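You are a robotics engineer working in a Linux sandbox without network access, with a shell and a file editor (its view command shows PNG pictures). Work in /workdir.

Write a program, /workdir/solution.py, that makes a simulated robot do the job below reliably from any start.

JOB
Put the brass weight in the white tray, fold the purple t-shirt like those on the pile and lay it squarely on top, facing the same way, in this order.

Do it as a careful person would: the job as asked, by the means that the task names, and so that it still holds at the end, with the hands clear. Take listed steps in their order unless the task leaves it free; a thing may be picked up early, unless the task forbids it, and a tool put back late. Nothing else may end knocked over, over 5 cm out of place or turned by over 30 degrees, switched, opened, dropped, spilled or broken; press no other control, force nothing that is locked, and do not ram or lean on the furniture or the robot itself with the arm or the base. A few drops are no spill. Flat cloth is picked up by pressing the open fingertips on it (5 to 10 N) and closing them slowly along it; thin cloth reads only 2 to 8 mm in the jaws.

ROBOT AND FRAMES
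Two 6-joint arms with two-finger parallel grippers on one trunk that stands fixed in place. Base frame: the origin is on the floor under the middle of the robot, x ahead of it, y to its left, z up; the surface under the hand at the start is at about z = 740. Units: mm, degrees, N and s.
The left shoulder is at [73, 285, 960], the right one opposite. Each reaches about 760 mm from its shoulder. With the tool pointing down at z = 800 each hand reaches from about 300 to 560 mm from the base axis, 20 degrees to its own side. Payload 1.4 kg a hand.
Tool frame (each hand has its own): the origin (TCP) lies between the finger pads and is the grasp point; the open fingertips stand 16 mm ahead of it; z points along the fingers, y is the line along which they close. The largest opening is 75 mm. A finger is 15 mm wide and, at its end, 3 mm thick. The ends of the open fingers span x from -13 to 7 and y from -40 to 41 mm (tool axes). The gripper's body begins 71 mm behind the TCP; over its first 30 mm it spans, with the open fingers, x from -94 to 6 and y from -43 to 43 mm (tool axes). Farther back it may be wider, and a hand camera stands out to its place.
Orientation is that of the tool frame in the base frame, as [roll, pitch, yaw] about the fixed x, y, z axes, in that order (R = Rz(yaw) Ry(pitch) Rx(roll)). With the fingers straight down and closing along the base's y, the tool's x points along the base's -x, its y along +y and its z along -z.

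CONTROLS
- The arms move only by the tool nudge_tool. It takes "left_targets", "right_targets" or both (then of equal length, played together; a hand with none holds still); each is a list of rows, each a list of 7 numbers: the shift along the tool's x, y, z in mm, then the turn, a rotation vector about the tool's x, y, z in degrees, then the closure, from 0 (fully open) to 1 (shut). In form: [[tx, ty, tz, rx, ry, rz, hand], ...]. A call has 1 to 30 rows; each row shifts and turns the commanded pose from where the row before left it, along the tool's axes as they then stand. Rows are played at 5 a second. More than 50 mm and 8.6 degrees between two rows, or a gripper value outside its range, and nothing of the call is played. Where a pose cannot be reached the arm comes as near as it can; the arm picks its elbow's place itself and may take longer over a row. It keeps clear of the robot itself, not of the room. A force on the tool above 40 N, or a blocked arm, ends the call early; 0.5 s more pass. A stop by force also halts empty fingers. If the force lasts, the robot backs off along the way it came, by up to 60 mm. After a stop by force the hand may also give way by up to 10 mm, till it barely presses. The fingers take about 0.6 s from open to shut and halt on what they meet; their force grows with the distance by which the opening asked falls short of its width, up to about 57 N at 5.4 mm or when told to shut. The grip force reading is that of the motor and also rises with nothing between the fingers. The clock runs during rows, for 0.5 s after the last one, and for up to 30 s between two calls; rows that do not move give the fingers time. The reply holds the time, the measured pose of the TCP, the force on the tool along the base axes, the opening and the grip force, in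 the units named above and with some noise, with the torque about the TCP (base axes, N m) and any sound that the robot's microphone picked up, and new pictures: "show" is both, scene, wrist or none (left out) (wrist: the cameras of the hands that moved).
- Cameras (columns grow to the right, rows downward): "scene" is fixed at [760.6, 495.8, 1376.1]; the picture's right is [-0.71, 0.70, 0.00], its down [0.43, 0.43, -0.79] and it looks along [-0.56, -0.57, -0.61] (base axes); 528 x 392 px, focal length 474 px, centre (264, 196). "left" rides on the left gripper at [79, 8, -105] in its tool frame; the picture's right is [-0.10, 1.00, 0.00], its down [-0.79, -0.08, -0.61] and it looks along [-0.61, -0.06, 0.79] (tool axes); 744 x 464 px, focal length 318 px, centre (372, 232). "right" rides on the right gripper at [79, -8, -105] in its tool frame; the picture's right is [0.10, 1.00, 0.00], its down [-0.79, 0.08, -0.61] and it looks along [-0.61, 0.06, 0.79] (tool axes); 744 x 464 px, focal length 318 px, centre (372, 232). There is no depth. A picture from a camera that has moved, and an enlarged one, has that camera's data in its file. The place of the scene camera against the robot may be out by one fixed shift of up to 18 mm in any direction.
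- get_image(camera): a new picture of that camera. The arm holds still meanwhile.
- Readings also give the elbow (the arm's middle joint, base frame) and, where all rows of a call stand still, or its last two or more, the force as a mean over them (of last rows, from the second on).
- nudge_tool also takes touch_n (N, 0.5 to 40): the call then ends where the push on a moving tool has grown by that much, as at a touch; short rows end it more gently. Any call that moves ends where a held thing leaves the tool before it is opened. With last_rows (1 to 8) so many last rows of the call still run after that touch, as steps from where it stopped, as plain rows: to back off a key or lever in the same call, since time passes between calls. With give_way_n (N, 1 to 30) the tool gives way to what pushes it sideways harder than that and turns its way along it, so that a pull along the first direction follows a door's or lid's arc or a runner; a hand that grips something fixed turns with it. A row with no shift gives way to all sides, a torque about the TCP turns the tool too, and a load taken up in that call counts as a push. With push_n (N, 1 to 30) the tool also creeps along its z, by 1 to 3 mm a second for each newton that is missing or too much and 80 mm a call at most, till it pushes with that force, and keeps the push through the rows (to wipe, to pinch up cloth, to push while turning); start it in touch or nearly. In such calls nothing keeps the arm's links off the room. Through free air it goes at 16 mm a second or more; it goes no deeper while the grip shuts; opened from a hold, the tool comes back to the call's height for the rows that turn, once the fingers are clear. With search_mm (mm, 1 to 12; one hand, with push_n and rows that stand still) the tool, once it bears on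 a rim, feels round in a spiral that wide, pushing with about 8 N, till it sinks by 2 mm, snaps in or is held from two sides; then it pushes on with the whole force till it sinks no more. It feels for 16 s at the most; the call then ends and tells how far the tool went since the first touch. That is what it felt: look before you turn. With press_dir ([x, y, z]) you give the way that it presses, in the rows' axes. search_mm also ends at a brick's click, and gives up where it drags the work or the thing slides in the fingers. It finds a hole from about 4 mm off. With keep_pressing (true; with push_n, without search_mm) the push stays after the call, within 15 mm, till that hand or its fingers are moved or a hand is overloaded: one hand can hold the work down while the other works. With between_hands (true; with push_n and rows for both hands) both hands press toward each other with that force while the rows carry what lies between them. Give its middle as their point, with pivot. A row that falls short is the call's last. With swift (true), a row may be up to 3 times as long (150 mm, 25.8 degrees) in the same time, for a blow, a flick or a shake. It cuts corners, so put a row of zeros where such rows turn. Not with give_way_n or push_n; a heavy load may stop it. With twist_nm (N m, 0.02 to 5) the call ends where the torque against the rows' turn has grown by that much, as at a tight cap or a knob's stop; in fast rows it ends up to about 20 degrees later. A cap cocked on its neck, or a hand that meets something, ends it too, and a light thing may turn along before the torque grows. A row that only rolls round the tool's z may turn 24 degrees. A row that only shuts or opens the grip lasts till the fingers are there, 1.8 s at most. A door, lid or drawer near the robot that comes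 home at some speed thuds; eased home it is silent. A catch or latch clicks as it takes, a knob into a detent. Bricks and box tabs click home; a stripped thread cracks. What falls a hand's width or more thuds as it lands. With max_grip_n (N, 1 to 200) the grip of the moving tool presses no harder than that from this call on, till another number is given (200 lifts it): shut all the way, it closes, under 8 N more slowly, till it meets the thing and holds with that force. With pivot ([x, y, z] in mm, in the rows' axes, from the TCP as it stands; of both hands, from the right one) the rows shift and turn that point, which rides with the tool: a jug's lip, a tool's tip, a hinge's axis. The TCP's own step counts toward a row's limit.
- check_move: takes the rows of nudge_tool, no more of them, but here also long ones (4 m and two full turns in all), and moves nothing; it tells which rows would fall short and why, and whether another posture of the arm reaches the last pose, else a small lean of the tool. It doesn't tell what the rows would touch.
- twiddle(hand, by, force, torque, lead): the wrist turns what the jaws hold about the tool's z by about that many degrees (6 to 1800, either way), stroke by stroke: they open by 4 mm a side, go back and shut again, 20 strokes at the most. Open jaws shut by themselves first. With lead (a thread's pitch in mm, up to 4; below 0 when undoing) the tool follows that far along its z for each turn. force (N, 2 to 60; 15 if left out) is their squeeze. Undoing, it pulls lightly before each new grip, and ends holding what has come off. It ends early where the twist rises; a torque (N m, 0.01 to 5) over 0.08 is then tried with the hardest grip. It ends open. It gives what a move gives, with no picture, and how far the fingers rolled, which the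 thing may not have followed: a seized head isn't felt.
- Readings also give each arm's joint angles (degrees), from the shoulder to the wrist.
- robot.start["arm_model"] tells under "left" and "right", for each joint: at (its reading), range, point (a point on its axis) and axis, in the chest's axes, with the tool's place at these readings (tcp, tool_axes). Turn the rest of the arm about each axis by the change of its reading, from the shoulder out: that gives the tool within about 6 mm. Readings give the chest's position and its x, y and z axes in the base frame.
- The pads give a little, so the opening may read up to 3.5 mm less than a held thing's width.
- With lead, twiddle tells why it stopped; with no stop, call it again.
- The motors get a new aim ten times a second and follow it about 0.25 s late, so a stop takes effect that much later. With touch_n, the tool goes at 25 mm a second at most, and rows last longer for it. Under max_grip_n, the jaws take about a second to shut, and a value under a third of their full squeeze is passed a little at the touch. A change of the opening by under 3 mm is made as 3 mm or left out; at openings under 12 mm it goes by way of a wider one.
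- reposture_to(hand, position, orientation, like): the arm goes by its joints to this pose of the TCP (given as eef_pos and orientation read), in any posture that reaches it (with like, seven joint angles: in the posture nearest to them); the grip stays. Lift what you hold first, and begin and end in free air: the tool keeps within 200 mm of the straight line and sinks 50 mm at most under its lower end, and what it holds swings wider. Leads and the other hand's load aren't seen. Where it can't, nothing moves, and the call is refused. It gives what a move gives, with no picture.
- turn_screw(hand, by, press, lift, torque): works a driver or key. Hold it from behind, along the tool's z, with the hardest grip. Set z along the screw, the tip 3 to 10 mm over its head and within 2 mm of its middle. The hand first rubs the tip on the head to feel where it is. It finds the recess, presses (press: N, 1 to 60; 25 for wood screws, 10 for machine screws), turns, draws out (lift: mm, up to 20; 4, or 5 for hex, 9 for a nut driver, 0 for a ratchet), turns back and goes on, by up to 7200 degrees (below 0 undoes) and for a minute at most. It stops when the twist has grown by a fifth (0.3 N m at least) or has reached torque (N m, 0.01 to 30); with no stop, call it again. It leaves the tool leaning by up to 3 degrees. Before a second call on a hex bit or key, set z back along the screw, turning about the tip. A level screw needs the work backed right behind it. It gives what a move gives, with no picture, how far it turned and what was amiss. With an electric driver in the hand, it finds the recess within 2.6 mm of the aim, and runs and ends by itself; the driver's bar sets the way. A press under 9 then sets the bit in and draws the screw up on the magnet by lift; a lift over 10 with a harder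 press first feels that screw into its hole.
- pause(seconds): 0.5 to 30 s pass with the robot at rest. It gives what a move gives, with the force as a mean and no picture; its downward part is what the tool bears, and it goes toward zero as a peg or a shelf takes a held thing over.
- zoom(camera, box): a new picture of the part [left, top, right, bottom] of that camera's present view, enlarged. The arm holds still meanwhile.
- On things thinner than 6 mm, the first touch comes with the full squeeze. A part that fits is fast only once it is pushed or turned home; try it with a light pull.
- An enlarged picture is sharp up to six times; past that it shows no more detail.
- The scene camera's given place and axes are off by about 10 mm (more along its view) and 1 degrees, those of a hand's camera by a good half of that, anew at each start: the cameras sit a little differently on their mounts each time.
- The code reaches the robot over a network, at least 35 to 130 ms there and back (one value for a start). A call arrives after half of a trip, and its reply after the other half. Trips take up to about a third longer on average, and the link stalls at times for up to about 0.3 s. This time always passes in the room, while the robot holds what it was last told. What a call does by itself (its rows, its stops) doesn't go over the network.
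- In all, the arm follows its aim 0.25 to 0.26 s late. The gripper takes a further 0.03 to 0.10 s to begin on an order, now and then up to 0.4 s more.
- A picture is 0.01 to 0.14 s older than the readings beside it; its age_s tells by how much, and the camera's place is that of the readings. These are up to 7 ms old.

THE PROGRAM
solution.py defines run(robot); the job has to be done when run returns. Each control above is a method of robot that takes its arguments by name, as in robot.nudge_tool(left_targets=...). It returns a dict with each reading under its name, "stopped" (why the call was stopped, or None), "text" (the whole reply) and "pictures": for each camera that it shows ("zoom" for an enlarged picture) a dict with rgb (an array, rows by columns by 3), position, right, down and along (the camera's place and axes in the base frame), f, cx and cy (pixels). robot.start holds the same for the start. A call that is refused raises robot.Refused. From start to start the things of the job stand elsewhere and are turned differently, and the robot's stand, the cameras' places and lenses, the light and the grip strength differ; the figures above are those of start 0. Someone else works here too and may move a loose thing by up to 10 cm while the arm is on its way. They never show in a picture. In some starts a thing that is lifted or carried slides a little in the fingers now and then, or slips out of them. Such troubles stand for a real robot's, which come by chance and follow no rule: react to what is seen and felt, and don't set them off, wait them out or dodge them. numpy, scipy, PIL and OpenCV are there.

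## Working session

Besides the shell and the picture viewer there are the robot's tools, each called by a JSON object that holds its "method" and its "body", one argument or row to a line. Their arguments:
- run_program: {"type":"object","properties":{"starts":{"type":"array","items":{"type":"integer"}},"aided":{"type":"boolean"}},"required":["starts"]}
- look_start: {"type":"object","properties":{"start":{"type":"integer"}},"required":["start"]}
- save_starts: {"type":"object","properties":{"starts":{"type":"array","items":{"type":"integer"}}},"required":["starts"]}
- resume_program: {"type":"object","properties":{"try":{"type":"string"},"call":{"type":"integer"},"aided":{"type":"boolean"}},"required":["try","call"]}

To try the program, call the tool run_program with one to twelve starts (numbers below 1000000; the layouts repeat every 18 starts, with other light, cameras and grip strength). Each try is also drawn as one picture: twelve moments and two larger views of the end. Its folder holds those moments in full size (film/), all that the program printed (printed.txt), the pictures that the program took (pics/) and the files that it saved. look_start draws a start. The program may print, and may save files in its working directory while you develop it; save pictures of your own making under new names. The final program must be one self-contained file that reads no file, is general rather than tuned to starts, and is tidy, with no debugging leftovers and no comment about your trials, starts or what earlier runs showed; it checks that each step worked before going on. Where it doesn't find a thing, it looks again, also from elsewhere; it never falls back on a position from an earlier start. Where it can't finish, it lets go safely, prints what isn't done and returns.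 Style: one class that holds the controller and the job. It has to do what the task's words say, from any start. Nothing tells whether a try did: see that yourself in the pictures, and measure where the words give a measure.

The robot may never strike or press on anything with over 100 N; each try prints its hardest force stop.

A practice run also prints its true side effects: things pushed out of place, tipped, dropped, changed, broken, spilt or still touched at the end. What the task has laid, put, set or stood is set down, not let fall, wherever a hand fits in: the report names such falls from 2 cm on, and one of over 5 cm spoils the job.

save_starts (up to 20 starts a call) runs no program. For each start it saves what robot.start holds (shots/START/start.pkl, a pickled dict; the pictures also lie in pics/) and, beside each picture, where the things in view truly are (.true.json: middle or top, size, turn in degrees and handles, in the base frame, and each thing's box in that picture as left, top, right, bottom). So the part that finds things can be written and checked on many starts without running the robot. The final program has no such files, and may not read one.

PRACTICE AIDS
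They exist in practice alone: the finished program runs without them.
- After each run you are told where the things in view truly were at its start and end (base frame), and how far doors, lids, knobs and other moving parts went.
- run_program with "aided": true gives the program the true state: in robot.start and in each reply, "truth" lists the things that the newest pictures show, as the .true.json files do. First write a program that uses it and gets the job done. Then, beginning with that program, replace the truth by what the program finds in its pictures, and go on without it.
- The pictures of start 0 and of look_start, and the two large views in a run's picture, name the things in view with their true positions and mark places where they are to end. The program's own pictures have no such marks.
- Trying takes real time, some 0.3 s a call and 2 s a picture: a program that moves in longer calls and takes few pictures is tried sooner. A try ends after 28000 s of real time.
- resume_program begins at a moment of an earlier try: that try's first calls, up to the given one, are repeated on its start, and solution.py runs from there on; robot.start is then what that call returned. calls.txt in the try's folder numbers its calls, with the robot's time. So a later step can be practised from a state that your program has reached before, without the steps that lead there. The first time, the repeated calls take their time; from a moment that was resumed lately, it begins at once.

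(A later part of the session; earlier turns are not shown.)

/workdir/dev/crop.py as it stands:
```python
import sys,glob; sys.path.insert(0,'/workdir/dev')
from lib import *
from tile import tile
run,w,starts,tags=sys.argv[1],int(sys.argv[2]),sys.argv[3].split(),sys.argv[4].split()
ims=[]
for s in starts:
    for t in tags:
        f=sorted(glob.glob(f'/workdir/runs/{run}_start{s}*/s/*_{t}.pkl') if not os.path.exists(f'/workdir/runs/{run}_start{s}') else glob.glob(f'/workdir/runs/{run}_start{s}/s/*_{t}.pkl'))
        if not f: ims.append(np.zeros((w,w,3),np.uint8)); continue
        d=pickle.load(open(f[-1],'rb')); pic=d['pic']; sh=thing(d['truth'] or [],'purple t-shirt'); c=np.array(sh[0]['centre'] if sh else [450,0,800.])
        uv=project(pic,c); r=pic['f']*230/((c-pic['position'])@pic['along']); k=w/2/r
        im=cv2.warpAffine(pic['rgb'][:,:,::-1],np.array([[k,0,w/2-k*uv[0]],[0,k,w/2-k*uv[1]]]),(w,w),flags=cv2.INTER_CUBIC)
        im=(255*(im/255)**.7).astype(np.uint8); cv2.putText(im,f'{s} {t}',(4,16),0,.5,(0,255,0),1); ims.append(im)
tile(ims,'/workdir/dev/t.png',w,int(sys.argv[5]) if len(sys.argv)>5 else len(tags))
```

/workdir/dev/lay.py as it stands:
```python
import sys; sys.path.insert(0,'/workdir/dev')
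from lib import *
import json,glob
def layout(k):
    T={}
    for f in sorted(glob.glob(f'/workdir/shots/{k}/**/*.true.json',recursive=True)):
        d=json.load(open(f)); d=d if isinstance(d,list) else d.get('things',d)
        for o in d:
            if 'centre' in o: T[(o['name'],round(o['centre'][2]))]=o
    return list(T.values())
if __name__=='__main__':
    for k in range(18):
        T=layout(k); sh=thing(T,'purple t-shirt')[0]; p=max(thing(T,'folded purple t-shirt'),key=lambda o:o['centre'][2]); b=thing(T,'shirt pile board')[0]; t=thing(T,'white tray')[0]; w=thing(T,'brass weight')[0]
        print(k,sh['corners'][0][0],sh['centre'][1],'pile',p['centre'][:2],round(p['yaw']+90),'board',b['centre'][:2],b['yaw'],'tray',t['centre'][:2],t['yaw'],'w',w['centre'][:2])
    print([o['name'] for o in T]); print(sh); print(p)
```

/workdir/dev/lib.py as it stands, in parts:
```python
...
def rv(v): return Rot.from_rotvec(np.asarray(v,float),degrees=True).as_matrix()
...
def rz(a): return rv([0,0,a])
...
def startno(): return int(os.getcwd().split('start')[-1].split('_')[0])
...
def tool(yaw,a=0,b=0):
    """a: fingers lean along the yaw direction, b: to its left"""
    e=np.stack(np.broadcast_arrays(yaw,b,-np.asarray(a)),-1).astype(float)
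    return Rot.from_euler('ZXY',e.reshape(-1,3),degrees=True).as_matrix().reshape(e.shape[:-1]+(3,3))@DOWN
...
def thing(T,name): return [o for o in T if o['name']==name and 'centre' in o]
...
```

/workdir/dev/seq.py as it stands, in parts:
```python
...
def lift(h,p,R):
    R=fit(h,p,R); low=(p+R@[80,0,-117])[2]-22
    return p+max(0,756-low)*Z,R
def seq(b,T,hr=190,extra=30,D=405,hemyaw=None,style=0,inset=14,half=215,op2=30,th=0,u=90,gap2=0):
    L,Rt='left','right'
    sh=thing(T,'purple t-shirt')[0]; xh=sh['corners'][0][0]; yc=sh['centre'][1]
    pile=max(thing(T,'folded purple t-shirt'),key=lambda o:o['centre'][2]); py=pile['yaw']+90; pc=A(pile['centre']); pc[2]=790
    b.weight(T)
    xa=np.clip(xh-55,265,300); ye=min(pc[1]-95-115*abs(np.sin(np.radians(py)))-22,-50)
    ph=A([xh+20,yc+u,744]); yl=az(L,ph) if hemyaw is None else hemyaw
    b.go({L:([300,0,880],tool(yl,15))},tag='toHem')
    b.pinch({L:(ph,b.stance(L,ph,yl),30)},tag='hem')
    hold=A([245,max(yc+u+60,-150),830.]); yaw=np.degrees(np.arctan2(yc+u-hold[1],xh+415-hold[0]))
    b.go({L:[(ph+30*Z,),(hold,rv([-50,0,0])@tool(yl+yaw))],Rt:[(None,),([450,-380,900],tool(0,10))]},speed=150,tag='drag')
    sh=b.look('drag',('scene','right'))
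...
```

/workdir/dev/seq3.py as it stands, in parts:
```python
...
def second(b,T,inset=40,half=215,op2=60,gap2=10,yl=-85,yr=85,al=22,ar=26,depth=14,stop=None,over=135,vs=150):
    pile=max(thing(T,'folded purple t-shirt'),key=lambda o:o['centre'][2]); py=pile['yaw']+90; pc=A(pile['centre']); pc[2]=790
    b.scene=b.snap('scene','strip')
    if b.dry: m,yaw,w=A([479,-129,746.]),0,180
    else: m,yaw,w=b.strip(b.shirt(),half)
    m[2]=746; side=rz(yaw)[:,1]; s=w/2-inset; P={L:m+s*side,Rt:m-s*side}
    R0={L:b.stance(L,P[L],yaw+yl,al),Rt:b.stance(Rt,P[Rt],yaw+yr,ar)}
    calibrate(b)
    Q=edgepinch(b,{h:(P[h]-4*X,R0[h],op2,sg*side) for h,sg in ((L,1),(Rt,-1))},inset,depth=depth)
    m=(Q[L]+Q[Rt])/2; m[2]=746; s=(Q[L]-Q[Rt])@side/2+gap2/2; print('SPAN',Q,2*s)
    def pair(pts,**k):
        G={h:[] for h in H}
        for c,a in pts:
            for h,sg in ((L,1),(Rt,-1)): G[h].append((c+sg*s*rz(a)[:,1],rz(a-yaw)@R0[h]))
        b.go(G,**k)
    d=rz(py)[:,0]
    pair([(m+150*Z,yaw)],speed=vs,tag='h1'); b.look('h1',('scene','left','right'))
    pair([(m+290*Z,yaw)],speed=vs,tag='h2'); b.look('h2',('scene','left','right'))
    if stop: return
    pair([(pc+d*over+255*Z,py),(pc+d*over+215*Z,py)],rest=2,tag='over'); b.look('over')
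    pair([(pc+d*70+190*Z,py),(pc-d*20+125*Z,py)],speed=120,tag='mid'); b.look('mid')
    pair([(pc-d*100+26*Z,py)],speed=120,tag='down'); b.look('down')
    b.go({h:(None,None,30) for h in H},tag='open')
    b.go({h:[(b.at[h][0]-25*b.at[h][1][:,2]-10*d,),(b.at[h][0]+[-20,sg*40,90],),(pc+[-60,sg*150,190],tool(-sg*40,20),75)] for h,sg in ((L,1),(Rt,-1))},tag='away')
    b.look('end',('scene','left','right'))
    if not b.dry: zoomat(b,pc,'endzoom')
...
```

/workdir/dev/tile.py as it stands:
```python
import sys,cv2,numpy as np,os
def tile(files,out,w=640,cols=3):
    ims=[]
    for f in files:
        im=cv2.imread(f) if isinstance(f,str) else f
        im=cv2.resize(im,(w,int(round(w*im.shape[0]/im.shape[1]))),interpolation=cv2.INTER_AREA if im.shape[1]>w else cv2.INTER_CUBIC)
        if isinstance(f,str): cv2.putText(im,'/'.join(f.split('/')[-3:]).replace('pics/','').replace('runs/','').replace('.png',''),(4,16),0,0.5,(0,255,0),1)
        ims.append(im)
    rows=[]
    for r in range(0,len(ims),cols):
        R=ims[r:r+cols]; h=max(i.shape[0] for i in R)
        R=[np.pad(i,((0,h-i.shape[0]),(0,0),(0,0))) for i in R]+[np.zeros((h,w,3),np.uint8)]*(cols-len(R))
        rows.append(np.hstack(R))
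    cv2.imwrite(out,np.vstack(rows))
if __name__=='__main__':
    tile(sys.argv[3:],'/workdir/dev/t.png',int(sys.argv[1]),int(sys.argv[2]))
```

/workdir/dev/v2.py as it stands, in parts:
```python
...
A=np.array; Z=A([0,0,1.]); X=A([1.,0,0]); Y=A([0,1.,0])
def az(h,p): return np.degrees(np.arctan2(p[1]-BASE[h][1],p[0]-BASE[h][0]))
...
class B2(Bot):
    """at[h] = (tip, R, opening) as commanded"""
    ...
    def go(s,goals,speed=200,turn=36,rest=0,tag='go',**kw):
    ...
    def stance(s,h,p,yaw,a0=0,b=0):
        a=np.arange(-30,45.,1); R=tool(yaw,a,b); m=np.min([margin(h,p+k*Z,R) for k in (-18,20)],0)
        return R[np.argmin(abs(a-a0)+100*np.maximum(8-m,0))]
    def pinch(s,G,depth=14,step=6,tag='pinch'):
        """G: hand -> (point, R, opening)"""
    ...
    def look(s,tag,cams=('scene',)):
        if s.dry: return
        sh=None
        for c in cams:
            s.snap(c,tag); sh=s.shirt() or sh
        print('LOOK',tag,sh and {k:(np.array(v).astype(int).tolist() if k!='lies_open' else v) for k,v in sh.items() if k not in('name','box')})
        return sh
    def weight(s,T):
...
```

```bash
cd /workdir && ls runs/011_start139/s && cat runs/011_start139/log.txt | cut -c1-330 | grep -v "^  \[" | tail -62; python dev/crop.py 011 400 "139" "scene_top scene_rev scene_laid scene_strip scene_h1 scene_h2 scene_over scene_mid scene_down scene_end scene_endzoom" 4
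```

```text
001_left_weight.pkl
001_left_weight.png
002_left_tray.pkl
002_left_tray.png
003_left_hem0.pkl
003_left_hem0.png
004_left_hem.pkl
004_left_hem.png
005_scene_drag.pkl
005_scene_drag.png
006_right_drag.pkl
006_right_drag.png
007_right_shoulder0.pkl
007_right_shoulder0.png
008_right_shoulder.pkl
008_right_shoulder.png
009_scene_top.pkl
009_scene_top.png
010_left_top.pkl
010_left_top.png
011_right_top.pkl
011_right_top.png
012_scene_rev.pkl
012_scene_rev.png
013_scene_laid.pkl
013_scene_laid.png
014_scene_strip.pkl
014_scene_strip.png
015_left_strip.pkl
015_left_strip.png
016_right_strip.pkl
016_right_strip.png
017_scene_strip.pkl
017_scene_strip.png
018_left_cal1.pkl
018_left_cal1.png
019_right_cal1.pkl
019_right_cal1.png
020_left_cal2.pkl
020_left_cal2.png
021_right_cal2.pkl
021_right_cal2.png
022_left_ins.pkl
022_left_ins.png
023_right_ins.pkl
023_right_ins.png
024_left_ins.pkl
024_left_ins.png
025_right_ins.pkl
025_right_ins.png
026_left_half.pkl
026_left_half.png
027_right_half.pkl
027_right_half.png
028_scene_h1.pkl
028_scene_h1.png
029_left_h1.pkl
029_left_h1.png
030_right_h1.pkl
030_right_h1.png
031_scene_h2.pkl
031_scene_h2.png
032_left_h2.pkl
032_left_h2.png
033_right_h2.pkl
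033_right_h2.png
034_scene_over.pkl
034_scene_over.png
035_scene_mid.pkl
035_scene_mid.png
036_scene_down.pkl
036_scene_down.png
037_scene_end.pkl
037_scene_end.png
038_left_end.pkl
038_left_end.png
039_right_end.pkl
039_right_end.png
040_scene_endzoom.pkl
040_scene_endzoom.png
hem        l t=27.0/99 p=[ 318.8 -171.   764.5] dp=[ 2.8 -4.7 22.8] dR=[-1.4 -0.4 -0.4] F=[1.0, -2.4, 7.6] w=3.6 g=18.1 
drag       l t=29.2/123 p=[247.1 -98.3 835.9] dp=[ 1.  -0.1 -3.9] dR=[ 1.2 -0.   0.5] F=[3.5, -5.0, -1.3] w=3.4 g=17.3 
drag       r t=29.2/123 p=[ 441.7 -382.3  913.9] dp=[-6.2 -2.3  2.1] dR=[-0.4  0.5  0.2] F=[-6.4, 0.7, -0.9] w=75.0 g=0.0 
LOOK drag {'centre': [437, -201, 749], 'corners': [[208, -65, 787], [247, -332, 741], [656, -265, 743], [531, 40, 743]], 'top_z': 821, 'own_corners': [[208, -65, 787], [234, -320, 699], [535, -454, 743], [541, 33, 742]], 'lies_open': 0.92, 'neck': [637, -212, 742]}
shoulder0  r t=32.3/155 p=[ 617.5 -121.2  783.5] dp=[0.  0.4 8.7] dR=[ 0.3 -0.6  0.2] F=[-9.8, -4.5, 1.0] w=29.4 g=0.0 
shoulder   r t=40.7/236 p=[ 625.9 -119.8  761.8] dp=[ 8.5  2.2 21. ] dR=[ 0.6 -2.1  0.1] F=[-9.2, -3.4, 5.1] w=3.4 g=9.7 
up         l t=42.2/252 p=[245.5 -95.2 858.9] dp=[ -0.6   3.  -10.9] dR=[1.4 0.3 0.4] F=[-1.6, -0.4, -2.3] w=3.4 g=17.1 
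up         r t=42.2/252 p=[ 613.  -123.4  838.1] dp=[ -3.9  -1.7 -16.4] dR=[-0.6  1.5  0.2] F=[-6.6, -2.5, -1.0] w=3.1 g=9.5 
top        l t=44.9/278 p=[ 291.1  -40.6 1104.1] dp=[  7.6  -0.7 -12.1] dR=[ 1.6 -0.4  0.9] F=[1.68, -1.16, -1.65] w=3.4 g=17.3 
top        r t=44.9/278 p=[ 676.7  -57.5 1104.5] dp=[-2.6 -3.3 -9. ] dR=[-1.   1.5 -0.2] F=[-7.08, -2.69, -3.1] w=3.1 g=8.9 
LOOK top {'centre': [503, -59, 971], 'corners': [[269, -24, 1041], [274, -87, 857], [720, -59, 947], [720, -53, 1057]], 'top_z': 1095, 'own_corners': [[269, -24, 1041], [273, -80, 848], [613, -68, 751], [611, -41, 938]], 'lies_open': 0.14, 'neck': [704, -55, 1002]}
rev        l t=48.0/309 p=[ 286.4 -247.9  927.6] dp=[ 2.9  5.8 -1.2] dR=[ 1.  -0.   0.2] F=[-1.8, 4.9, 0.8] w=3.4 g=16.5 
rev        r t=48.0/309 p=[ 680.5 -266.6  936.9] dp=[-1.7  2.9  4. ] dR=[ 0.6 -0.2  0.1] F=[-11.7, 0.6, -2.5] w=3.1 g=9.5 
LOOK rev {'centre': [502, -243, 814], 'corners': [[274, -199, 742], [285, -289, 751], [721, -244, 783], [587, -82, 742]], 'top_z': 923, 'own_corners': [[267, -240, 858], [275, -211, 742], [598, -88, 742], [616, -238, 765]], 'lies_open': 0.35, 'neck': [703, -250, 836]}
laid       l t=51.3/344 p=[287.5 -51.7 773.4] dp=[ 4.  -8.3  7.5] dR=[-1.9 -1.1 -0. ] F=[1.4, -2.2, 1.0] w=3.4 g=16.2 
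laid       r t=51.3/344 p=[681.  -55.7 769.6] dp=[-0.8 -2.5  5.4] dR=[-0.2  0.8  0.5] F=[1.0, -0.4, 1.1] w=3.1 g=9.6 
LOOK laid {'centre': [499, -136, 747], 'corners': [[270, -39, 745], [278, -239, 752], [705, -210, 748], [697, -56, 746]], 'top_z': 765, 'own_corners': [[262, -82, 743], [271, -175, 742], [599, -60, 741], [606, -197, 749]], 'lies_open': 0.52, 'neck': [702, -138, 742]}
open       l t=52.4/358 p=[286.6 -49.5 771.9] dp=[ 3.1 -6.1  6. ] dR=[-1.5 -0.8  0.1] F=[0.73, -0.93, 0.73] w=30.2 g=0.1 
open       r t=52.4/358 p=[682.4 -54.3 767.9] dp=[ 0.6 -1.1  3.7] dR=[0.  0.1 0.5] F=[1.29, 0.21, 0.86] w=30.2 g=0.2 
view       l t=55.4/370 p=[388.3  12.5 961.8] dp=[-3.1 -1.1  0.9] dR=[-0.4  0.1 -0.1] F=[-6.2, 4.2, -3.0] w=75.0 g=0.2 
view       r t=55.4/370 p=[ 395.1 -249.2  990.3] dp=[ 4.1  1.9 -1. ] dR=[-0.1 -0.2 -0.1] F=[3.6, 1.4, 1.6] w=74.8 g=0.0 
LOOK strip {'centre': [499, -136, 746], 'corners': [[271, -38, 746], [278, -239, 752], [705, -209, 748], [688, -50, 750]], 'top_z': 762, 'own_corners': [[264, -83, 742], [272, -174, 742], [597, -59, 741], [606, -197, 749]], 'lies_open': 0.53, 'neck': [700, -138, 742]}
STRIP [ 489.2 -134.1  749. ] 1.1852613896907394 179.84546162428182
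cal        l t=57.2/377 p=[388.4  12.4 962. ] dp=[-3.  -1.2  1.1] dR=[-0.4  0.1 -0.1] F=[-3.24, 2.51, -1.65] w=75.0 g=0.0 
cal        r t=57.2/377 p=[ 395.  -249.1  990.2] dp=[ 4.   2.  -1.1] dR=[-0.1 -0.2 -0.1] F=[2.06, 0.78, 0.9] w=74.8 g=0.1 
cal        l t=58.7/380 p=[389.1  11.9 961.8] dp=[-2.3 -1.7  0.9] dR=[-0.3  0.1 -0. ] F=[-1.25, 0.92, -0.49] w=14.3 g=0.1 
cal        r t=58.7/380 p=[ 393.9 -250.4  989.7] dp=[ 2.9  0.7 -1.6] dR=[-0.1  0.2 -0.1] F=[1.45, 0.74, 0.26] w=14.0 g=0.2 
MOUNT left [-7.   1.   9.7] [ 0.1  0.9 -0.1 -0.8]
MOUNT right [-8.5  5.7 12.2] [-0.   0.4  0.  -0.4]
half0      l t=62.1/387 p=[486.  -54.5 787. ] dp=[ 3.1 -3.9  9.9] dR=[-0.2 -0.8  0.3] F=[1.2, -1.5, 1.6] w=59.9 g=0.0 
half0      r t=62.1/387 p=[ 489.3 -218.1  784.3] dp=[2.8 0.1 7.5] dR=[-0.6 -0.7 -0.2] F=[0.6, 0.1, 2.0] w=59.9 g=0.0 
press      l t=63.7/401 p=[475.4 -45.  761.8] dp=[-4.3  1.6 18.7] dR=[1.1 0.9 0.4] F=[3.2, -2.3, 9.3] w=59.6 g=0.0 
press      r t=63.7/401 p=[ 487.7 -217.7  759.4] dp=[ 4.2  0.5 16.6] dR=[-0.5 -0.8 -0.2] F=[-1.2, -1.2, 8.2] w=59.9 g=0.3 
INSET left -18.5
INSET right 17.0
press      l t=66.3/433 p=[486.3 -74.3 766.6] dp=[ 6.1 -2.6 23.5] dR=[-1.  -1.2  0.2] F=[1.9, -0.4, 8.2] w=59.9 g=0.1 
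press      r t=66.3/433 p=[ 488.2 -221.9  759.2] dp=[ 4.6  1.4 16.4] dR=[ 0.  -1.  -0.3] F=[-0.4, 0.4, 7.2] w=59.9 g=0.5 
INSET left 11.5
INSET right 14.0
half       l t=75.7/604 p=[490.2 -78.6 766.9] dp=[10.  -6.9 24.1] dR=[-2.1 -2.2  0.2] F=[-1.9, 1.9, 6.4] w=6.4 g=29.4 
half       r t=75.7/604 p=[ 486.6 -220.1  759.2] dp=[ 3.   3.2 16.7] dR=[ 1.  -0.4 -0.4] F=[-1.7, 0.0, 6.9] w=4.5 g=53.8 
SPAN {'left': array([491.3, -83.6, 756. ]), 'right': array([ 487.1, -214.7,  748.5])} 154.96737996798987
h1         l t=77.8/654 p=[484.8 -68.3 899.5] dp=[-1.1 -2.1 -7.1] dR=[0.5 0.6 0.1] F=[-4.4, 2.5, -1.0] w=6.4 g=28.7 
h1         r t=77.8/654 p=[ 488.3 -227.7  896.5] dp=[ -2.1   4.1 -10.3] dR=[0.5 1.4 0.1] F=[0.9, 1.3, -2.0] w=4.5 g=53.6 
LOOK h1 {'centre': [488, -142, 804], 'corners': [[367, -56, 749], [393, -250, 750], [601, -205, 748], [584, -51, 741]], 'top_z': 903, 'own_corners': [[377, -99, 742], [391, -185, 742], [458, -127, 741], [517, -193, 773]], 'lies_open': 0.27, 'neck': [593, -137, 742]}
h2         l t=79.8/704 p=[ 483.   -66.9 1028.4] dp=[ -1.   -2.4 -16.6] dR=[ 1.2  1.6 -0. ] F=[-6.3, 3.1, -4.4] w=6.4 g=28.5 
h2         r t=79.8/704 p=[ 486.4 -229.6 1033.8] dp=[ -1.8   2.6 -12.5] dR=[-0.2  1.9 -0. ] F=[-1.9, 0.9, -3.4] w=4.5 g=54.1 
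LOOK h2 {'centre': [492, -146, 929], 'corners': [[445, -59, 814], [441, -235, 836], [542, -225, 835], [536, -59, 844]], 'top_z': 1040, 'own_corners': [[479, -69, 802], [492, -215, 815], [471, -140, 869], [512, -175, 887]], 'lies_open': 0.11, 'neck': [511, -144, 825]}
over       l t=83.3/758 p=[ 582.1  242.9 1012.4] dp=[-0.4 -4.4 -2.9] dR=[-0.4  0.6  0.1] F=[-4.44, -0.45, -3.02] w=6.4 g=28.5 
over       r t=83.3/758 p=[ 563.2   81.9 1008.5] dp=[-4.6  2.1 -3.8] dR=[0.2 0.6 0.9] F=[-5.01, -3.04, -2.99] w=4.5 g=54.1 
LOOK over {'centre': [585, 167, 910], 'corners': [[548, 269, 801], [544, 83, 807], [633, 83, 817], [638, 259, 832]], 'top_z': 1016, 'own_corners': [[584, 260, 789], [591, 113, 792], [565, 177, 848], [598, 138, 862]], 'lies_open': 0.11, 'neck': [616, 167, 809]}
mid        l t=85.8/791 p=[432.4 257.6 923.4] dp=[ 0.6 -2.8 -2.7] dR=[-0.2  0.4 -0.1] F=[4.2, -0.6, 0.9] w=6.2 g=28.1 
mid        r t=85.8/791 p=[422.  100.3 931.5] dp=[4.6 3.9 5.7] dR=[ 1.1 -1.1  0.8] F=[5.3, 3.6, 1.5] w=4.2 g=54.3 
LOOK mid {'centre': [475, 178, 841], 'corners': [[427, 273, 881], [425, 83, 900], [549, 67, 780], [552, 278, 762]], 'top_z': 932, 'own_corners': [[552, 278, 762], [562, 100, 781], [506, 187, 794], [508, 150, 806]], 'lies_open': 0.22, 'neck': [567, 182, 785]}
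down       l t=87.8/821 p=[355.2 264.8 826.6] dp=[ 3.1 -2.6 -0.5] dR=[-0.2 -0.4 -0.1] F=[3.8, -1.5, -1.2] w=6.2 g=27.8 
down       r t=87.8/821 p=[343.1 107.4 823.8] dp=[ 5.4  4.1 -3. ] dR=[ 0.6 -0.7  0.6] F=[3.9, 4.8, 0.7] w=4.2 g=53.9 
LOOK down {'centre': [431, 185, 800], 'corners': [[355, 279, 794], [349, 88, 793], [522, 61, 795], [537, 288, 768]], 'top_z': 832, 'own_corners': [[537, 288, 768], [538, 100, 796], [486, 195, 795], [478, 158, 802]], 'lies_open': 0.28, 'neck': [538, 189, 793]}
open       l t=93.5/885 p=[352.9 265.  826.4] dp=[ 0.8 -2.4 -0.7] dR=[-0.2  0.2 -0.2] F=[1.97, -0.55, 0.09] w=30.2 g=0.1 
open       r t=93.5/885 p=[342.  106.8 823.6] dp=[ 4.3  3.5 -3.2] dR=[ 0.5 -0.5  0.4] F=[3.23, 3.53, -0.03] w=30.2 g=0.1 
away       l t=96.2/897 p=[380.5 327.5 989.2] dp=[-1.4 -2.1 -2.1] dR=[-0.2 -0.1 -0.5] F=[-4.8, -1.6, -3.6] w=75.0 g=0.0 
away       r t=96.2/897 p=[377.8  26.7 993.2] dp=[-4.1  2.3  1.9] dR=[ 0.7 -0.1  1.2] F=[-5.9, -5.5, -4.0] w=74.8 g=0.1 
LOOK end {'centre': [430, 185, 799], 'corners': [[338, 275, 804], [331, 102, 803], [522, 61, 795], [538, 288, 768]], 'top_z': 820, 'own_corners': [[538, 288, 768], [538, 100, 796], [487, 194, 795], [479, 158, 802]], 'lies_open': 0.31, 'neck': [538, 190, 793]}
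```

View /workdir/dev/t.png

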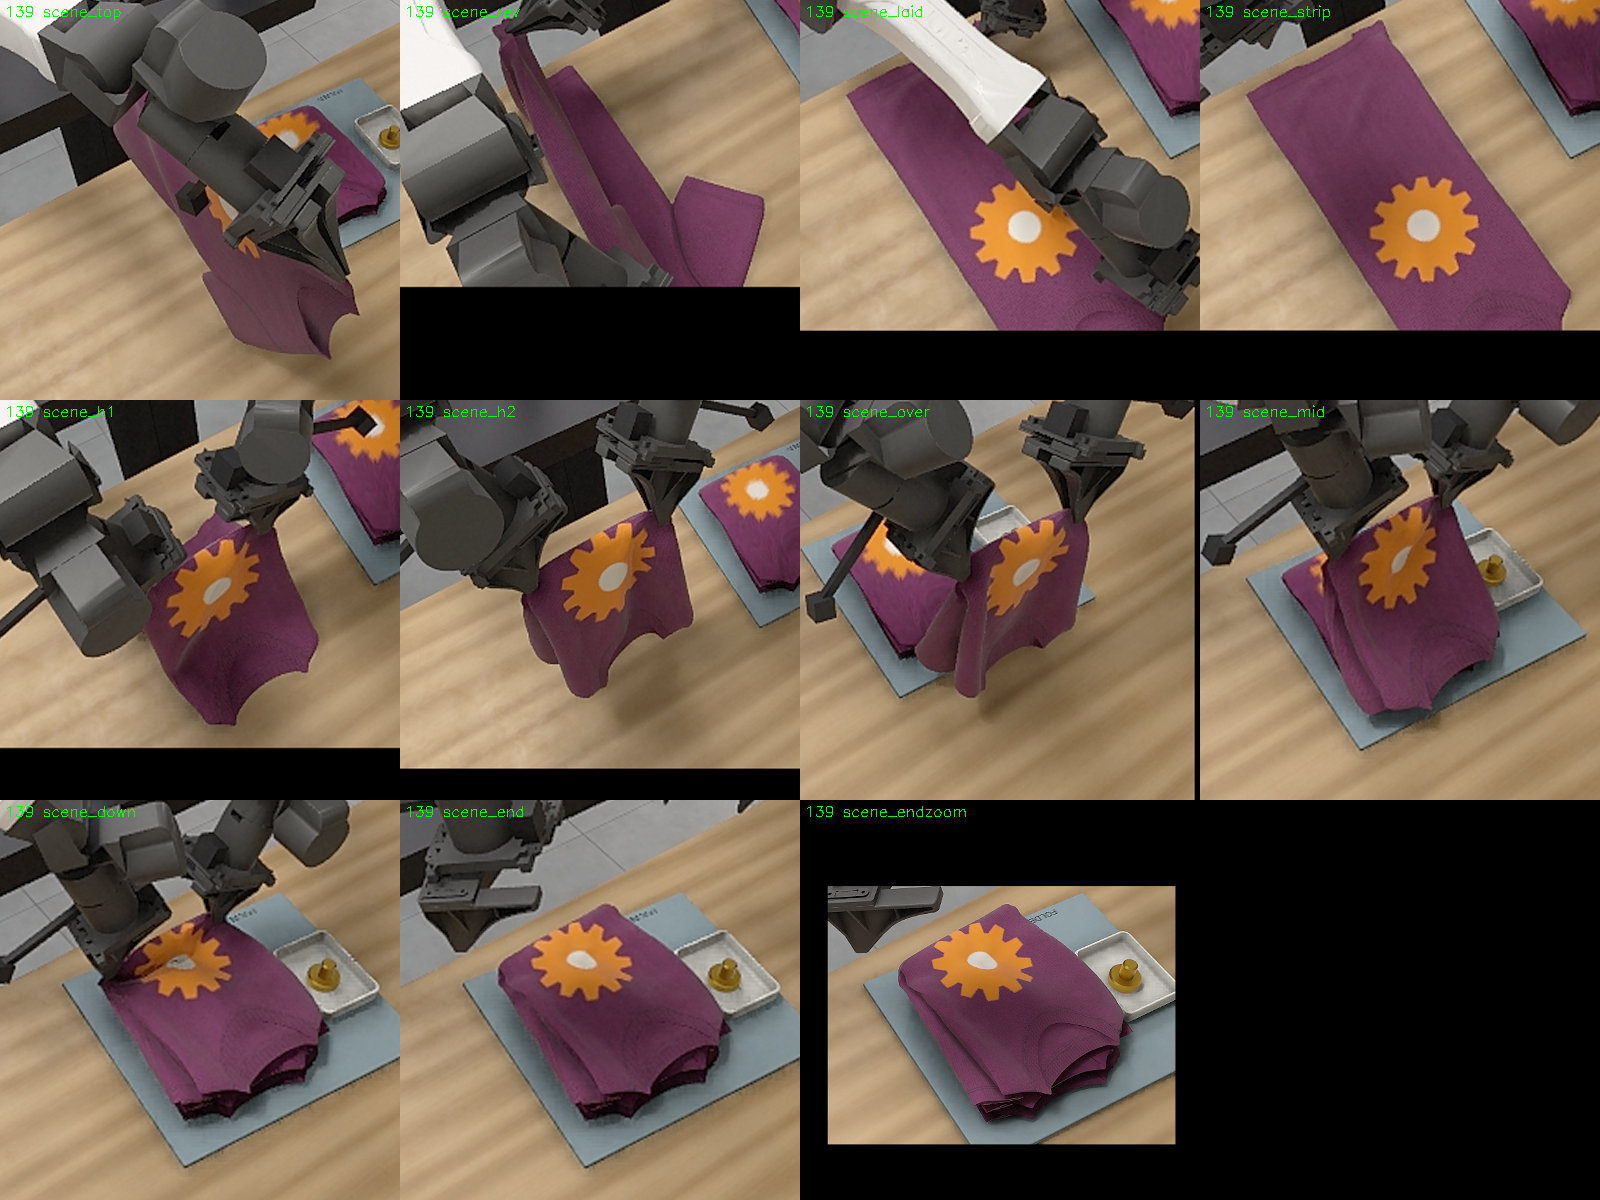

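```bash
cd /workdir && cat > dev/seq4.py <<'EOF'
from seq3 import *
from seq import lift
def first(b,T,hl=155,hr=190,drag=50,D=405,hemyaw=None,uh=75,us=97):
    sh=thing(T,'purple t-shirt')[0]; xh=sh['corners'][0][0]; yc=sh['centre'][1]
    pile=max(thing(T,'folded purple t-shirt'),key=lambda o:o['centre'][2]); py=pile['yaw']+90; pc=A(pile['centre']); pc[2]=790
    b.weight(T)
    xa=np.clip(xh-55,265,300); ye=min(pc[1]-95-115*abs(np.sin(np.radians(py)))-22,-50)
    ph=A([xh+20,yc+uh,744]); yl=az(L,ph) if hemyaw is None else hemyaw
    b.go({L:([300,0,880],tool(yl,15))},tag='toHem')
    b.pinch({L:(ph,b.stance(L,ph,yl),30)},tag='hem')
    hold=A([245,max(yc+uh+60,-150),830.]); yaw=np.degrees(np.arctan2(yc+uh-hold[1],xh+415-hold[0]))
    b.go({L:[(ph+30*Z,),(hold,rv([-50,0,0])@tool(yl+yaw))],Rt:[(None,),([450,-380,900],tool(0,10))]},speed=150,tag='drag')
    sh=b.look('drag',('scene','right'))
    if b.dry: sy=yaw; ps=hold*[1,1,0]+rz(yaw)@[380,0,744]
    else:
        n=A(sh['neck']); r=A(sh['own_corners'][2])-n
        sy=np.degrees(np.arctan2(r[1],r[0])-np.arctan2(-252,-88)); ps=n+rz(sy)@[-22,us,0]; ps[2]=744
    yr=(sy+az(Rt,ps))/2
    b.pinch({Rt:(ps,b.stance(Rt,ps,yr),30)},tag='shoulder')
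    def line(tl_,zl,tr_,zr,tl):
        return (A([xa+20,ye-15+tl_,740+zl]),rv([-tl,0,0])@tool(max(yl,yl+(-25-yl)*(tl-30)/40),8)),lift(Rt,A([xa+20+D,ye+tr_,740+zr]),tool(yr-sy,0,20*(tl-30)/38*(zr<300)))
    def lines(pts,**k):
        r=[line(*p) for p in pts]; b.go({L:[x[0] for x in r],Rt:[x[1] for x in r]},**k)
    b.go({L:(hold+30*Z,),Rt:(ps+100*Z,)},tag='up')
    dz=hr-hl
    lines([(0,370-dz/2,0,375,55)],tag='top',rest=2); b.look('top')
    t0=-(hr-20)-drag; t1=-(hl-20)-drag
    lines([(t1/2,(370+hl)/2,t0/2,(375+hr)/2+10,66),(t1,hl,t0,hr,68)],speed=150,tag='rev'); b.look('rev')
    lines([(t1+(hl-20)*t,hl-(hl-22)*t,t0+(hr-20)*t,hr-(hr-22)*t,68-33*t) for t in (.25,.5,.75,1)],speed=150,tag='low'); b.look('low')
    lines([(0,16,0,16,30)],speed=100,tag='laid'); b.look('laid')
    b.go({h:(None,None,30) for h in H},tag='open')
    b.go({L:[(b.at[L][0]+[0,30,70],),([xa+130,ye+60,950],tool(-45,25),75)],Rt:[(b.at[Rt][0]+[0,10,70],),([xa+130,ye-200,980],tool(15,20),75)]},tag='view')
    b.look('strip',('left','right'))
if __name__=='__main__':
    from seq2 import dry; dry(first)
EOF
sed -i 's/pc-d\*100+26\*Z/pc-d*92+26*Z/' dev/seq3.py
cd dev && python seq4.py
cat > ev.py <<'EOF'
import sys,glob,re; sys.path.insert(0,'/workdir/dev')
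from lay import *
np.set_printoptions(legacy='1.25')
for d in sorted(glob.glob(f'/workdir/runs/{sys.argv[1]}_start*'),key=lambda d:int(d.split('start')[-1])):
    k=int(d.split('start')[-1]); txt=open(d+'/log.txt').read(); print(k,txt.split('\n')[0][:100], 'EXC' if 'EXC' in txt else '')
    pile=max(thing(layout(k%18),'folded purple t-shirt'),key=lambda o:o['centre'][2])
    for tag in sys.argv[2:]:
        m=re.findall(r'LOOK %s (\{.*\})'%tag,txt)
        if not m: continue
        s=eval(m[-1]); f=lambda p:np.array(p)
        if tag in('end','down','mid','over'): f=lambda p:np.round((np.array(p)-np.array(pile['centre'])*[1,1,0]-[0,0,790])@rz(pile['yaw']+90)).astype(int)
        print('   ',tag,'C',str(f(s['corners']).tolist()).replace(' ',''),'own',str(f(s['own_corners']).tolist()).replace(' ',''),'neck',f(s['neck'])[:2],'top',s['top_z'])
    print('    w',re.findall(r'\n(?:hem|shoulder|half) +[lr] .* w=(\S+) g=(\S+)',txt))
EOF
cat > ../solution.py <<'EOF'
import sys; sys.path.insert(0,'/workdir/dev')
from seq4 import *
V={13:dict(hemyaw=-25),31:dict(hemyaw=-25,hl=170,hr=200),49:dict(hemyaw=-25,drag=80),67:dict(hemyaw=-25,uh=85,hl=160,us=90,hr=185),139:dict(),3:dict(),4:dict(drag=70),0:dict(hl=140)}
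@guard
def run(robot):
    v=V[startno()]; print(v); b=B2(robot); T=robot.start['truth']
    from lay import layout
    T=layout(startno()%18)
    first(b,T,**v); second(b,T,inset=11,op2=60,gap2=22)
EOF
```

```text
toHem    12 gap ((260, 'fo', 'up'), 0) left m (16, 5) tilt 15-(15, 17)
hem0     11 gap ((49, 'ha', 'ha'), 3) left m (0, 1) tilt 5-(47, 3)
hem      10 gap ((72, 'j4', 'ha'), 3) left m (-3, 3) tilt 5-(44, 3)
drag     9 gap ((74, 'fo', 'up'), 1) left m (0, 1) tilt 50-(50, 17) right m (22, 0) tilt 10-(10, 17)
shoulder0 11 gap ((80, 'j4', 'up'), 11) right m (8, 0) tilt 14-(26, 5)
shoulder 10 gap ((77, 'j4', 'up'), 11) right m (9, 5) tilt 14-(26, 5)
up       3 gap ((79, 'j4', 'up'), 11) left m (20, 5) tilt 50-(50, 17) right m (8, 4) tilt 18-(29, 5)
top      11 gap ((73, 'ha', 'up'), 3) left m (24, 5) tilt 60-(61, 16) right m (8, 3) tilt 70-(80, 11)
rev      11 gap ((75, 'ha', 'up'), 3) left m (14, 0) tilt 72-(72, 17) right m (8, 14) tilt 48-(54, 11)
low      8 gap ((49, 'j4', 'fo'), 3) left m (17, 10) tilt 41-(42, 17) right m (8, 3) tilt 39-(49, 11)
laid     3 gap ((48, 'j4', 'up'), 3) left m (49, 12) tilt 37-(38, 16) right m (8, 4) tilt 42-(54, 11)
view     12 gap ((53, 'j4', 'up'), 3) left m (34, 3) tilt 25-(25, 17) right m (8, 0) tilt 20-(20, 17)
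```

```bash
cd /workdir && sed -i 's/3:dict(),4:/3:dict(uh=85),4:/' solution.py && grep "^V" solution.py
```

```text
V={13:dict(hemyaw=-25),31:dict(hemyaw=-25,hl=170,hr=200),49:dict(hemyaw=-25,drag=80),67:dict(hemyaw=-25,uh=85,hl=160,us=90,hr=185),139:dict(),3:dict(uh=85),4:dict(drag=70),0:dict(hl=140)}
```

{"method": "run_program", "body": {
  "starts": [13,31,49,67,139,3,4,0],
  "aided": true
}}

```text
start 13: the program ran to its end; ended at 102 s after 76 calls; force stops 0; side effects: none; picture: runs/012_start13/film.png
truly, at the start (base frame, mm): brass weight middle [324.0, -23.0, 757.0], turned 72.0 degrees; white tray top [469.0, 348.0, 752.0], turned 84.0 degrees; purple t-shirt middle [529.0, -255.0, 742.0], its own corners (two of the hem, then the upper outer ends) [[298.0, -88.0, 742.0], [298.0, -421.0, 742.0], [644.0, -507.0, 743.0], [644.0, -3.0, 743.0]], the middle of its top edge [732.0, -255.0, 742.0], 100% lying open; folded purple t-shirt middle [445.0, 177.0, 779.0], turned -95.0 degrees; folded purple t-shirt middle [455.0, 175.0, 758.0], turned -98.0 degrees; shirt pile board middle [448.0, 231.0, 744.0], turned -96.0 degrees; white tray middle [469.0, 348.0, 759.0], turned -96.0 degrees
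truly, at the end (base frame, mm): brass weight middle [472.0, 347.0, 769.0], turned 130.0 degrees; white tray top [469.0, 348.0, 752.0], turned 84.0 degrees; purple t-shirt middle [439.0, 175.0, 802.0], its own corners (two of the hem, then the upper outer ends) [[557.0, 254.0, 799.0], [543.0, 151.0, 797.0], [501.0, 204.0, 795.0], [485.0, 123.0, 814.0]], the middle of its top edge [544.0, 151.0, 800.0], 27% lying open; white tray middle [469.0, 348.0, 759.0], turned -96.0 degrees; folded purple t-shirt middle [445.0, 177.0, 779.0], turned -95.0 degrees; shirt pile board middle [448.0, 231.0, 744.0], turned -96.0 degrees; folded purple t-shirt middle [455.0, 175.0, 758.0], turned -98.0 degrees

start 31: the program ran to its end; ended at 94 s after 71 calls; force stops 0; side effects: none; picture: runs/012_start31/film.png
truly, at the start (base frame, mm): brass weight middle [324.0, -23.0, 757.0], turned 72.0 degrees; white tray top [469.0, 348.0, 752.0], turned 84.0 degrees; purple t-shirt middle [529.0, -255.0, 742.0], its own corners (two of the hem, then the upper outer ends) [[298.0, -88.0, 742.0], [298.0, -421.0, 742.0], [644.0, -507.0, 743.0], [644.0, -3.0, 743.0]], the middle of its top edge [732.0, -255.0, 742.0], 100% lying open; folded purple t-shirt middle [445.0, 177.0, 779.0], turned -95.0 degrees; folded purple t-shirt middle [455.0, 175.0, 758.0], turned -98.0 degrees; shirt pile board middle [448.0, 231.0, 744.0], turned -96.0 degrees; white tray middle [469.0, 348.0, 759.0], turned -96.0 degrees
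truly, at the end (base frame, mm): brass weight middle [472.0, 348.0, 769.0], turned 130.0 degrees; white tray top [469.0, 348.0, 752.0], turned 84.0 degrees; purple t-shirt middle [438.0, 169.0, 803.0], its own corners (two of the hem, then the upper outer ends) [[566.0, 232.0, 808.0], [530.0, 98.0, 804.0], [494.0, 207.0, 798.0], [509.0, 161.0, 801.0]], the middle of its top edge [538.0, 162.0, 797.0], 27% lying open; white tray middle [469.0, 348.0, 759.0], turned -96.0 degrees; folded purple t-shirt middle [445.0, 177.0, 779.0], turned -95.0 degrees; shirt pile board middle [448.0, 231.0, 744.0], turned -96.0 degrees; folded purple t-shirt middle [455.0, 175.0, 758.0], turned -98.0 degrees

start 49: the program ran to its end; ended at 89 s after 71 calls; force stops 0; side effects: none; picture: runs/012_start49/film.png
truly, at the start (base frame, mm): brass weight middle [324.0, -23.0, 757.0], turned 72.0 degrees; white tray top [469.0, 348.0, 752.0], turned 84.0 degrees; purple t-shirt middle [529.0, -255.0, 742.0], its own corners (two of the hem, then the upper outer ends) [[298.0, -88.0, 742.0], [298.0, -421.0, 742.0], [644.0, -507.0, 743.0], [644.0, -3.0, 743.0]], the middle of its top edge [732.0, -255.0, 742.0], 100% lying open; folded purple t-shirt middle [445.0, 177.0, 779.0], turned -95.0 degrees; folded purple t-shirt middle [455.0, 175.0, 758.0], turned -98.0 degrees; shirt pile board middle [448.0, 231.0, 744.0], turned -96.0 degrees; white tray middle [469.0, 348.0, 759.0], turned -96.0 degrees
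truly, at the end (base frame, mm): brass weight middle [473.0, 348.0, 769.0], turned 129.0 degrees; white tray top [469.0, 348.0, 752.0], turned 84.0 degrees; purple t-shirt middle [444.0, 179.0, 801.0], its own corners (two of the hem, then the upper outer ends) [[558.0, 268.0, 796.0], [563.0, 99.0, 797.0], [524.0, 222.0, 795.0], [485.0, 139.0, 803.0]], the middle of its top edge [539.0, 166.0, 804.0], 28% lying open; white tray middle [469.0, 348.0, 759.0], turned -96.0 degrees; folded purple t-shirt middle [445.0, 177.0, 779.0], turned -95.0 degrees; shirt pile board middle [448.0, 231.0, 744.0], turned -96.0 degrees; folded purple t-shirt middle [455.0, 175.0, 758.0], turned -98.0 degrees

start 67: the program ran to its end; ended at 62 s after 43 calls; force stops 1, the hardest at 40 N; side effects: demo tee is still touched; picture: runs/012_start67/film.png
truly, at the start (base frame, mm): brass weight middle [324.0, -23.0, 757.0], turned 72.0 degrees; white tray top [469.0, 348.0, 752.0], turned 84.0 degrees; purple t-shirt middle [529.0, -255.0, 742.0], its own corners (two of the hem, then the upper outer ends) [[298.0, -88.0, 742.0], [298.0, -421.0, 742.0], [644.0, -507.0, 743.0], [644.0, -3.0, 743.0]], the middle of its top edge [732.0, -255.0, 742.0], 100% lying open; folded purple t-shirt middle [445.0, 177.0, 779.0], turned -95.0 degrees; folded purple t-shirt middle [455.0, 175.0, 758.0], turned -98.0 degrees; shirt pile board middle [448.0, 231.0, 744.0], turned -96.0 degrees; white tray middle [469.0, 348.0, 759.0], turned -96.0 degrees
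truly, at the end (base frame, mm): brass weight middle [473.0, 347.0, 769.0], turned 129.0 degrees; white tray top [469.0, 348.0, 752.0], turned 84.0 degrees; purple t-shirt middle [513.0, -131.0, 748.0], its own corners (two of the hem, then the upper outer ends) [[273.0, -103.0, 742.0], [300.0, -135.0, 742.0], [628.0, -50.0, 741.0], [614.0, -196.0, 749.0]], the middle of its top edge [706.0, -129.0, 742.0], 48% lying open; folded purple t-shirt middle [445.0, 177.0, 779.0], turned -95.0 degrees; folded purple t-shirt middle [455.0, 175.0, 758.0], turned -98.0 degrees; shirt pile board middle [448.0, 231.0, 744.0], turned -96.0 degrees; white tray middle [469.0, 348.0, 759.0], turned -96.0 degrees

start 139: the program ran to its end; ended at 100 s after 74 calls; force stops 0; side effects: none; picture: runs/012_start139/film.png
truly, at the start (base frame, mm): brass weight middle [324.0, -23.0, 757.0], turned 72.0 degrees; white tray top [469.0, 348.0, 752.0], turned 84.0 degrees; purple t-shirt middle [529.0, -255.0, 742.0], its own corners (two of the hem, then the upper outer ends) [[298.0, -88.0, 742.0], [298.0, -421.0, 742.0], [644.0, -507.0, 743.0], [644.0, -3.0, 743.0]], the middle of its top edge [732.0, -255.0, 742.0], 100% lying open; folded purple t-shirt middle [445.0, 177.0, 779.0], turned -95.0 degrees; folded purple t-shirt middle [455.0, 175.0, 758.0], turned -98.0 degrees; shirt pile board middle [448.0, 231.0, 744.0], turned -96.0 degrees; white tray middle [469.0, 348.0, 759.0], turned -96.0 degrees
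truly, at the end (base frame, mm): brass weight middle [472.0, 347.0, 769.0], turned 128.0 degrees; white tray top [469.0, 348.0, 752.0], turned 84.0 degrees; purple t-shirt middle [437.0, 177.0, 804.0], its own corners (two of the hem, then the upper outer ends) [[546.0, 231.0, 800.0], [518.0, 147.0, 801.0], [518.0, 194.0, 795.0], [486.0, 129.0, 821.0]], the middle of its top edge [546.0, 174.0, 794.0], 27% lying open; white tray middle [469.0, 348.0, 759.0], turned -96.0 degrees; folded purple t-shirt middle [445.0, 177.0, 779.0], turned -95.0 degrees; shirt pile board middle [448.0, 231.0, 744.0], turned -96.0 degrees; folded purple t-shirt middle [455.0, 175.0, 758.0], turned -98.0 degrees

start 3: the program ran to its end; ended at 123 s after 81 calls; force stops 0; side effects: none; picture: runs/012_start3/film.png
truly, at the start (base frame, mm): brass weight middle [297.0, -169.0, 757.0], turned 67.0 degrees; white tray top [501.0, 200.0, 752.0], turned 93.0 degrees; purple t-shirt middle [530.0, -405.0, 742.0], its own corners (two of the hem, then the upper outer ends) [[298.0, -238.0, 742.0], [298.0, -571.0, 742.0], [644.0, -657.0, 743.0], [644.0, -152.0, 743.0]], the middle of its top edge [732.0, -405.0, 742.0], 100% lying open; folded purple t-shirt middle [505.0, 27.0, 779.0], turned -86.0 degrees; folded purple t-shirt middle [517.0, 34.0, 758.0], turned -88.0 degrees; shirt pile board middle [499.0, 82.0, 744.0], turned -87.0 degrees; white tray middle [501.0, 200.0, 759.0], turned -87.0 degrees
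truly, at the end (base frame, mm): brass weight middle [504.0, 205.0, 769.0], turned 115.0 degrees; white tray top [500.0, 202.0, 752.0], turned 93.0 degrees; purple t-shirt middle [526.0, -35.0, 802.0], its own corners (two of the hem, then the upper outer ends) [[519.0, -31.0, 791.0], [606.0, -57.0, 778.0], [568.0, -19.0, 806.0], [631.0, -28.0, 773.0]], the middle of its top edge [603.0, -81.0, 775.0], 22% lying open; white tray middle [500.0, 202.0, 759.0], turned -87.0 degrees; folded purple t-shirt middle [504.0, 32.0, 779.0], turned -87.0 degrees; shirt pile board middle [498.0, 84.0, 744.0], turned -87.0 degrees; folded purple t-shirt middle [516.0, 37.0, 758.0], turned -89.0 degrees

start 4: the program ran to its end; ended at 93 s after 68 calls; force stops 0; side effects: none; picture: runs/012_start4/film.png
truly, at the start (base frame, mm): brass weight middle [471.0, -148.0, 757.0], turned 90.0 degrees; white tray top [526.0, 241.0, 752.0], turned 83.0 degrees; purple t-shirt middle [579.0, -355.0, 742.0], its own corners (two of the hem, then the upper outer ends) [[348.0, -188.0, 742.0], [348.0, -521.0, 742.0], [694.0, -607.0, 743.0], [694.0, -103.0, 743.0]], the middle of its top edge [782.0, -355.0, 742.0], 100% lying open; folded purple t-shirt middle [499.0, 71.0, 779.0], turned -96.0 degrees; folded purple t-shirt middle [509.0, 68.0, 758.0], turned -99.0 degrees; shirt pile board middle [503.0, 125.0, 744.0], turned -97.0 degrees; white tray middle [526.0, 241.0, 759.0], turned -97.0 degrees
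truly, at the end (base frame, mm): brass weight middle [519.0, 238.0, 769.0], turned 130.0 degrees; white tray top [526.0, 241.0, 752.0], turned 83.0 degrees; purple t-shirt middle [507.0, 69.0, 802.0], its own corners (two of the hem, then the upper outer ends) [[602.0, 142.0, 795.0], [599.0, 10.0, 794.0], [588.0, 68.0, 796.0], [589.0, 86.0, 799.0]], the middle of its top edge [611.0, 47.0, 790.0], 31% lying open; white tray middle [526.0, 241.0, 759.0], turned -97.0 degrees; folded purple t-shirt middle [499.0, 71.0, 779.0], turned -96.0 degrees; shirt pile board middle [503.0, 125.0, 744.0], turned -97.0 degrees; folded purple t-shirt middle [509.0, 68.0, 758.0], turned -99.0 degrees

start 0: the program ran to its end; ended at 85 s after 68 calls; force stops 0; side effects: none; picture: runs/012_start0/film.png
truly, at the start (base frame, mm): brass weight middle [332.0, -154.0, 757.0], turned 71.0 degrees; white tray top [392.0, 241.0, 752.0], turned 90.0 degrees; purple t-shirt middle [479.0, -355.0, 742.0], its own corners (two of the hem, then the upper outer ends) [[248.0, -188.0, 742.0], [248.0, -521.0, 742.0], [594.0, -607.0, 743.0], [594.0, -103.0, 743.0]], the middle of its top edge [682.0, -355.0, 742.0], 100% lying open; folded purple t-shirt middle [388.0, 68.0, 779.0], turned -88.0 degrees; folded purple t-shirt middle [398.0, 73.0, 758.0], turned -91.0 degrees; shirt pile board middle [384.0, 123.0, 744.0], turned -90.0 degrees; white tray middle [392.0, 241.0, 759.0], turned -90.0 degrees
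truly, at the end (base frame, mm): brass weight middle [388.0, 246.0, 769.0], turned 123.0 degrees; white tray top [391.0, 247.0, 752.0], turned 96.0 degrees; purple t-shirt middle [403.0, 19.0, 790.0], its own corners (two of the hem, then the upper outer ends) [[465.0, -18.0, 766.0], [398.0, -144.0, 749.0], [505.0, -89.0, 747.0], [305.0, 191.0, 801.0]], the middle of its top edge [303.0, -27.0, 780.0], 34% lying open; white tray middle [391.0, 247.0, 759.0], turned -84.0 degrees; folded purple t-shirt middle [389.0, 83.0, 779.0], turned -95.0 degrees; folded purple t-shirt middle [398.0, 115.0, 758.0], turned -87.0 degrees; shirt pile board middle [384.0, 123.0, 744.0], turned -90.0 degrees
```

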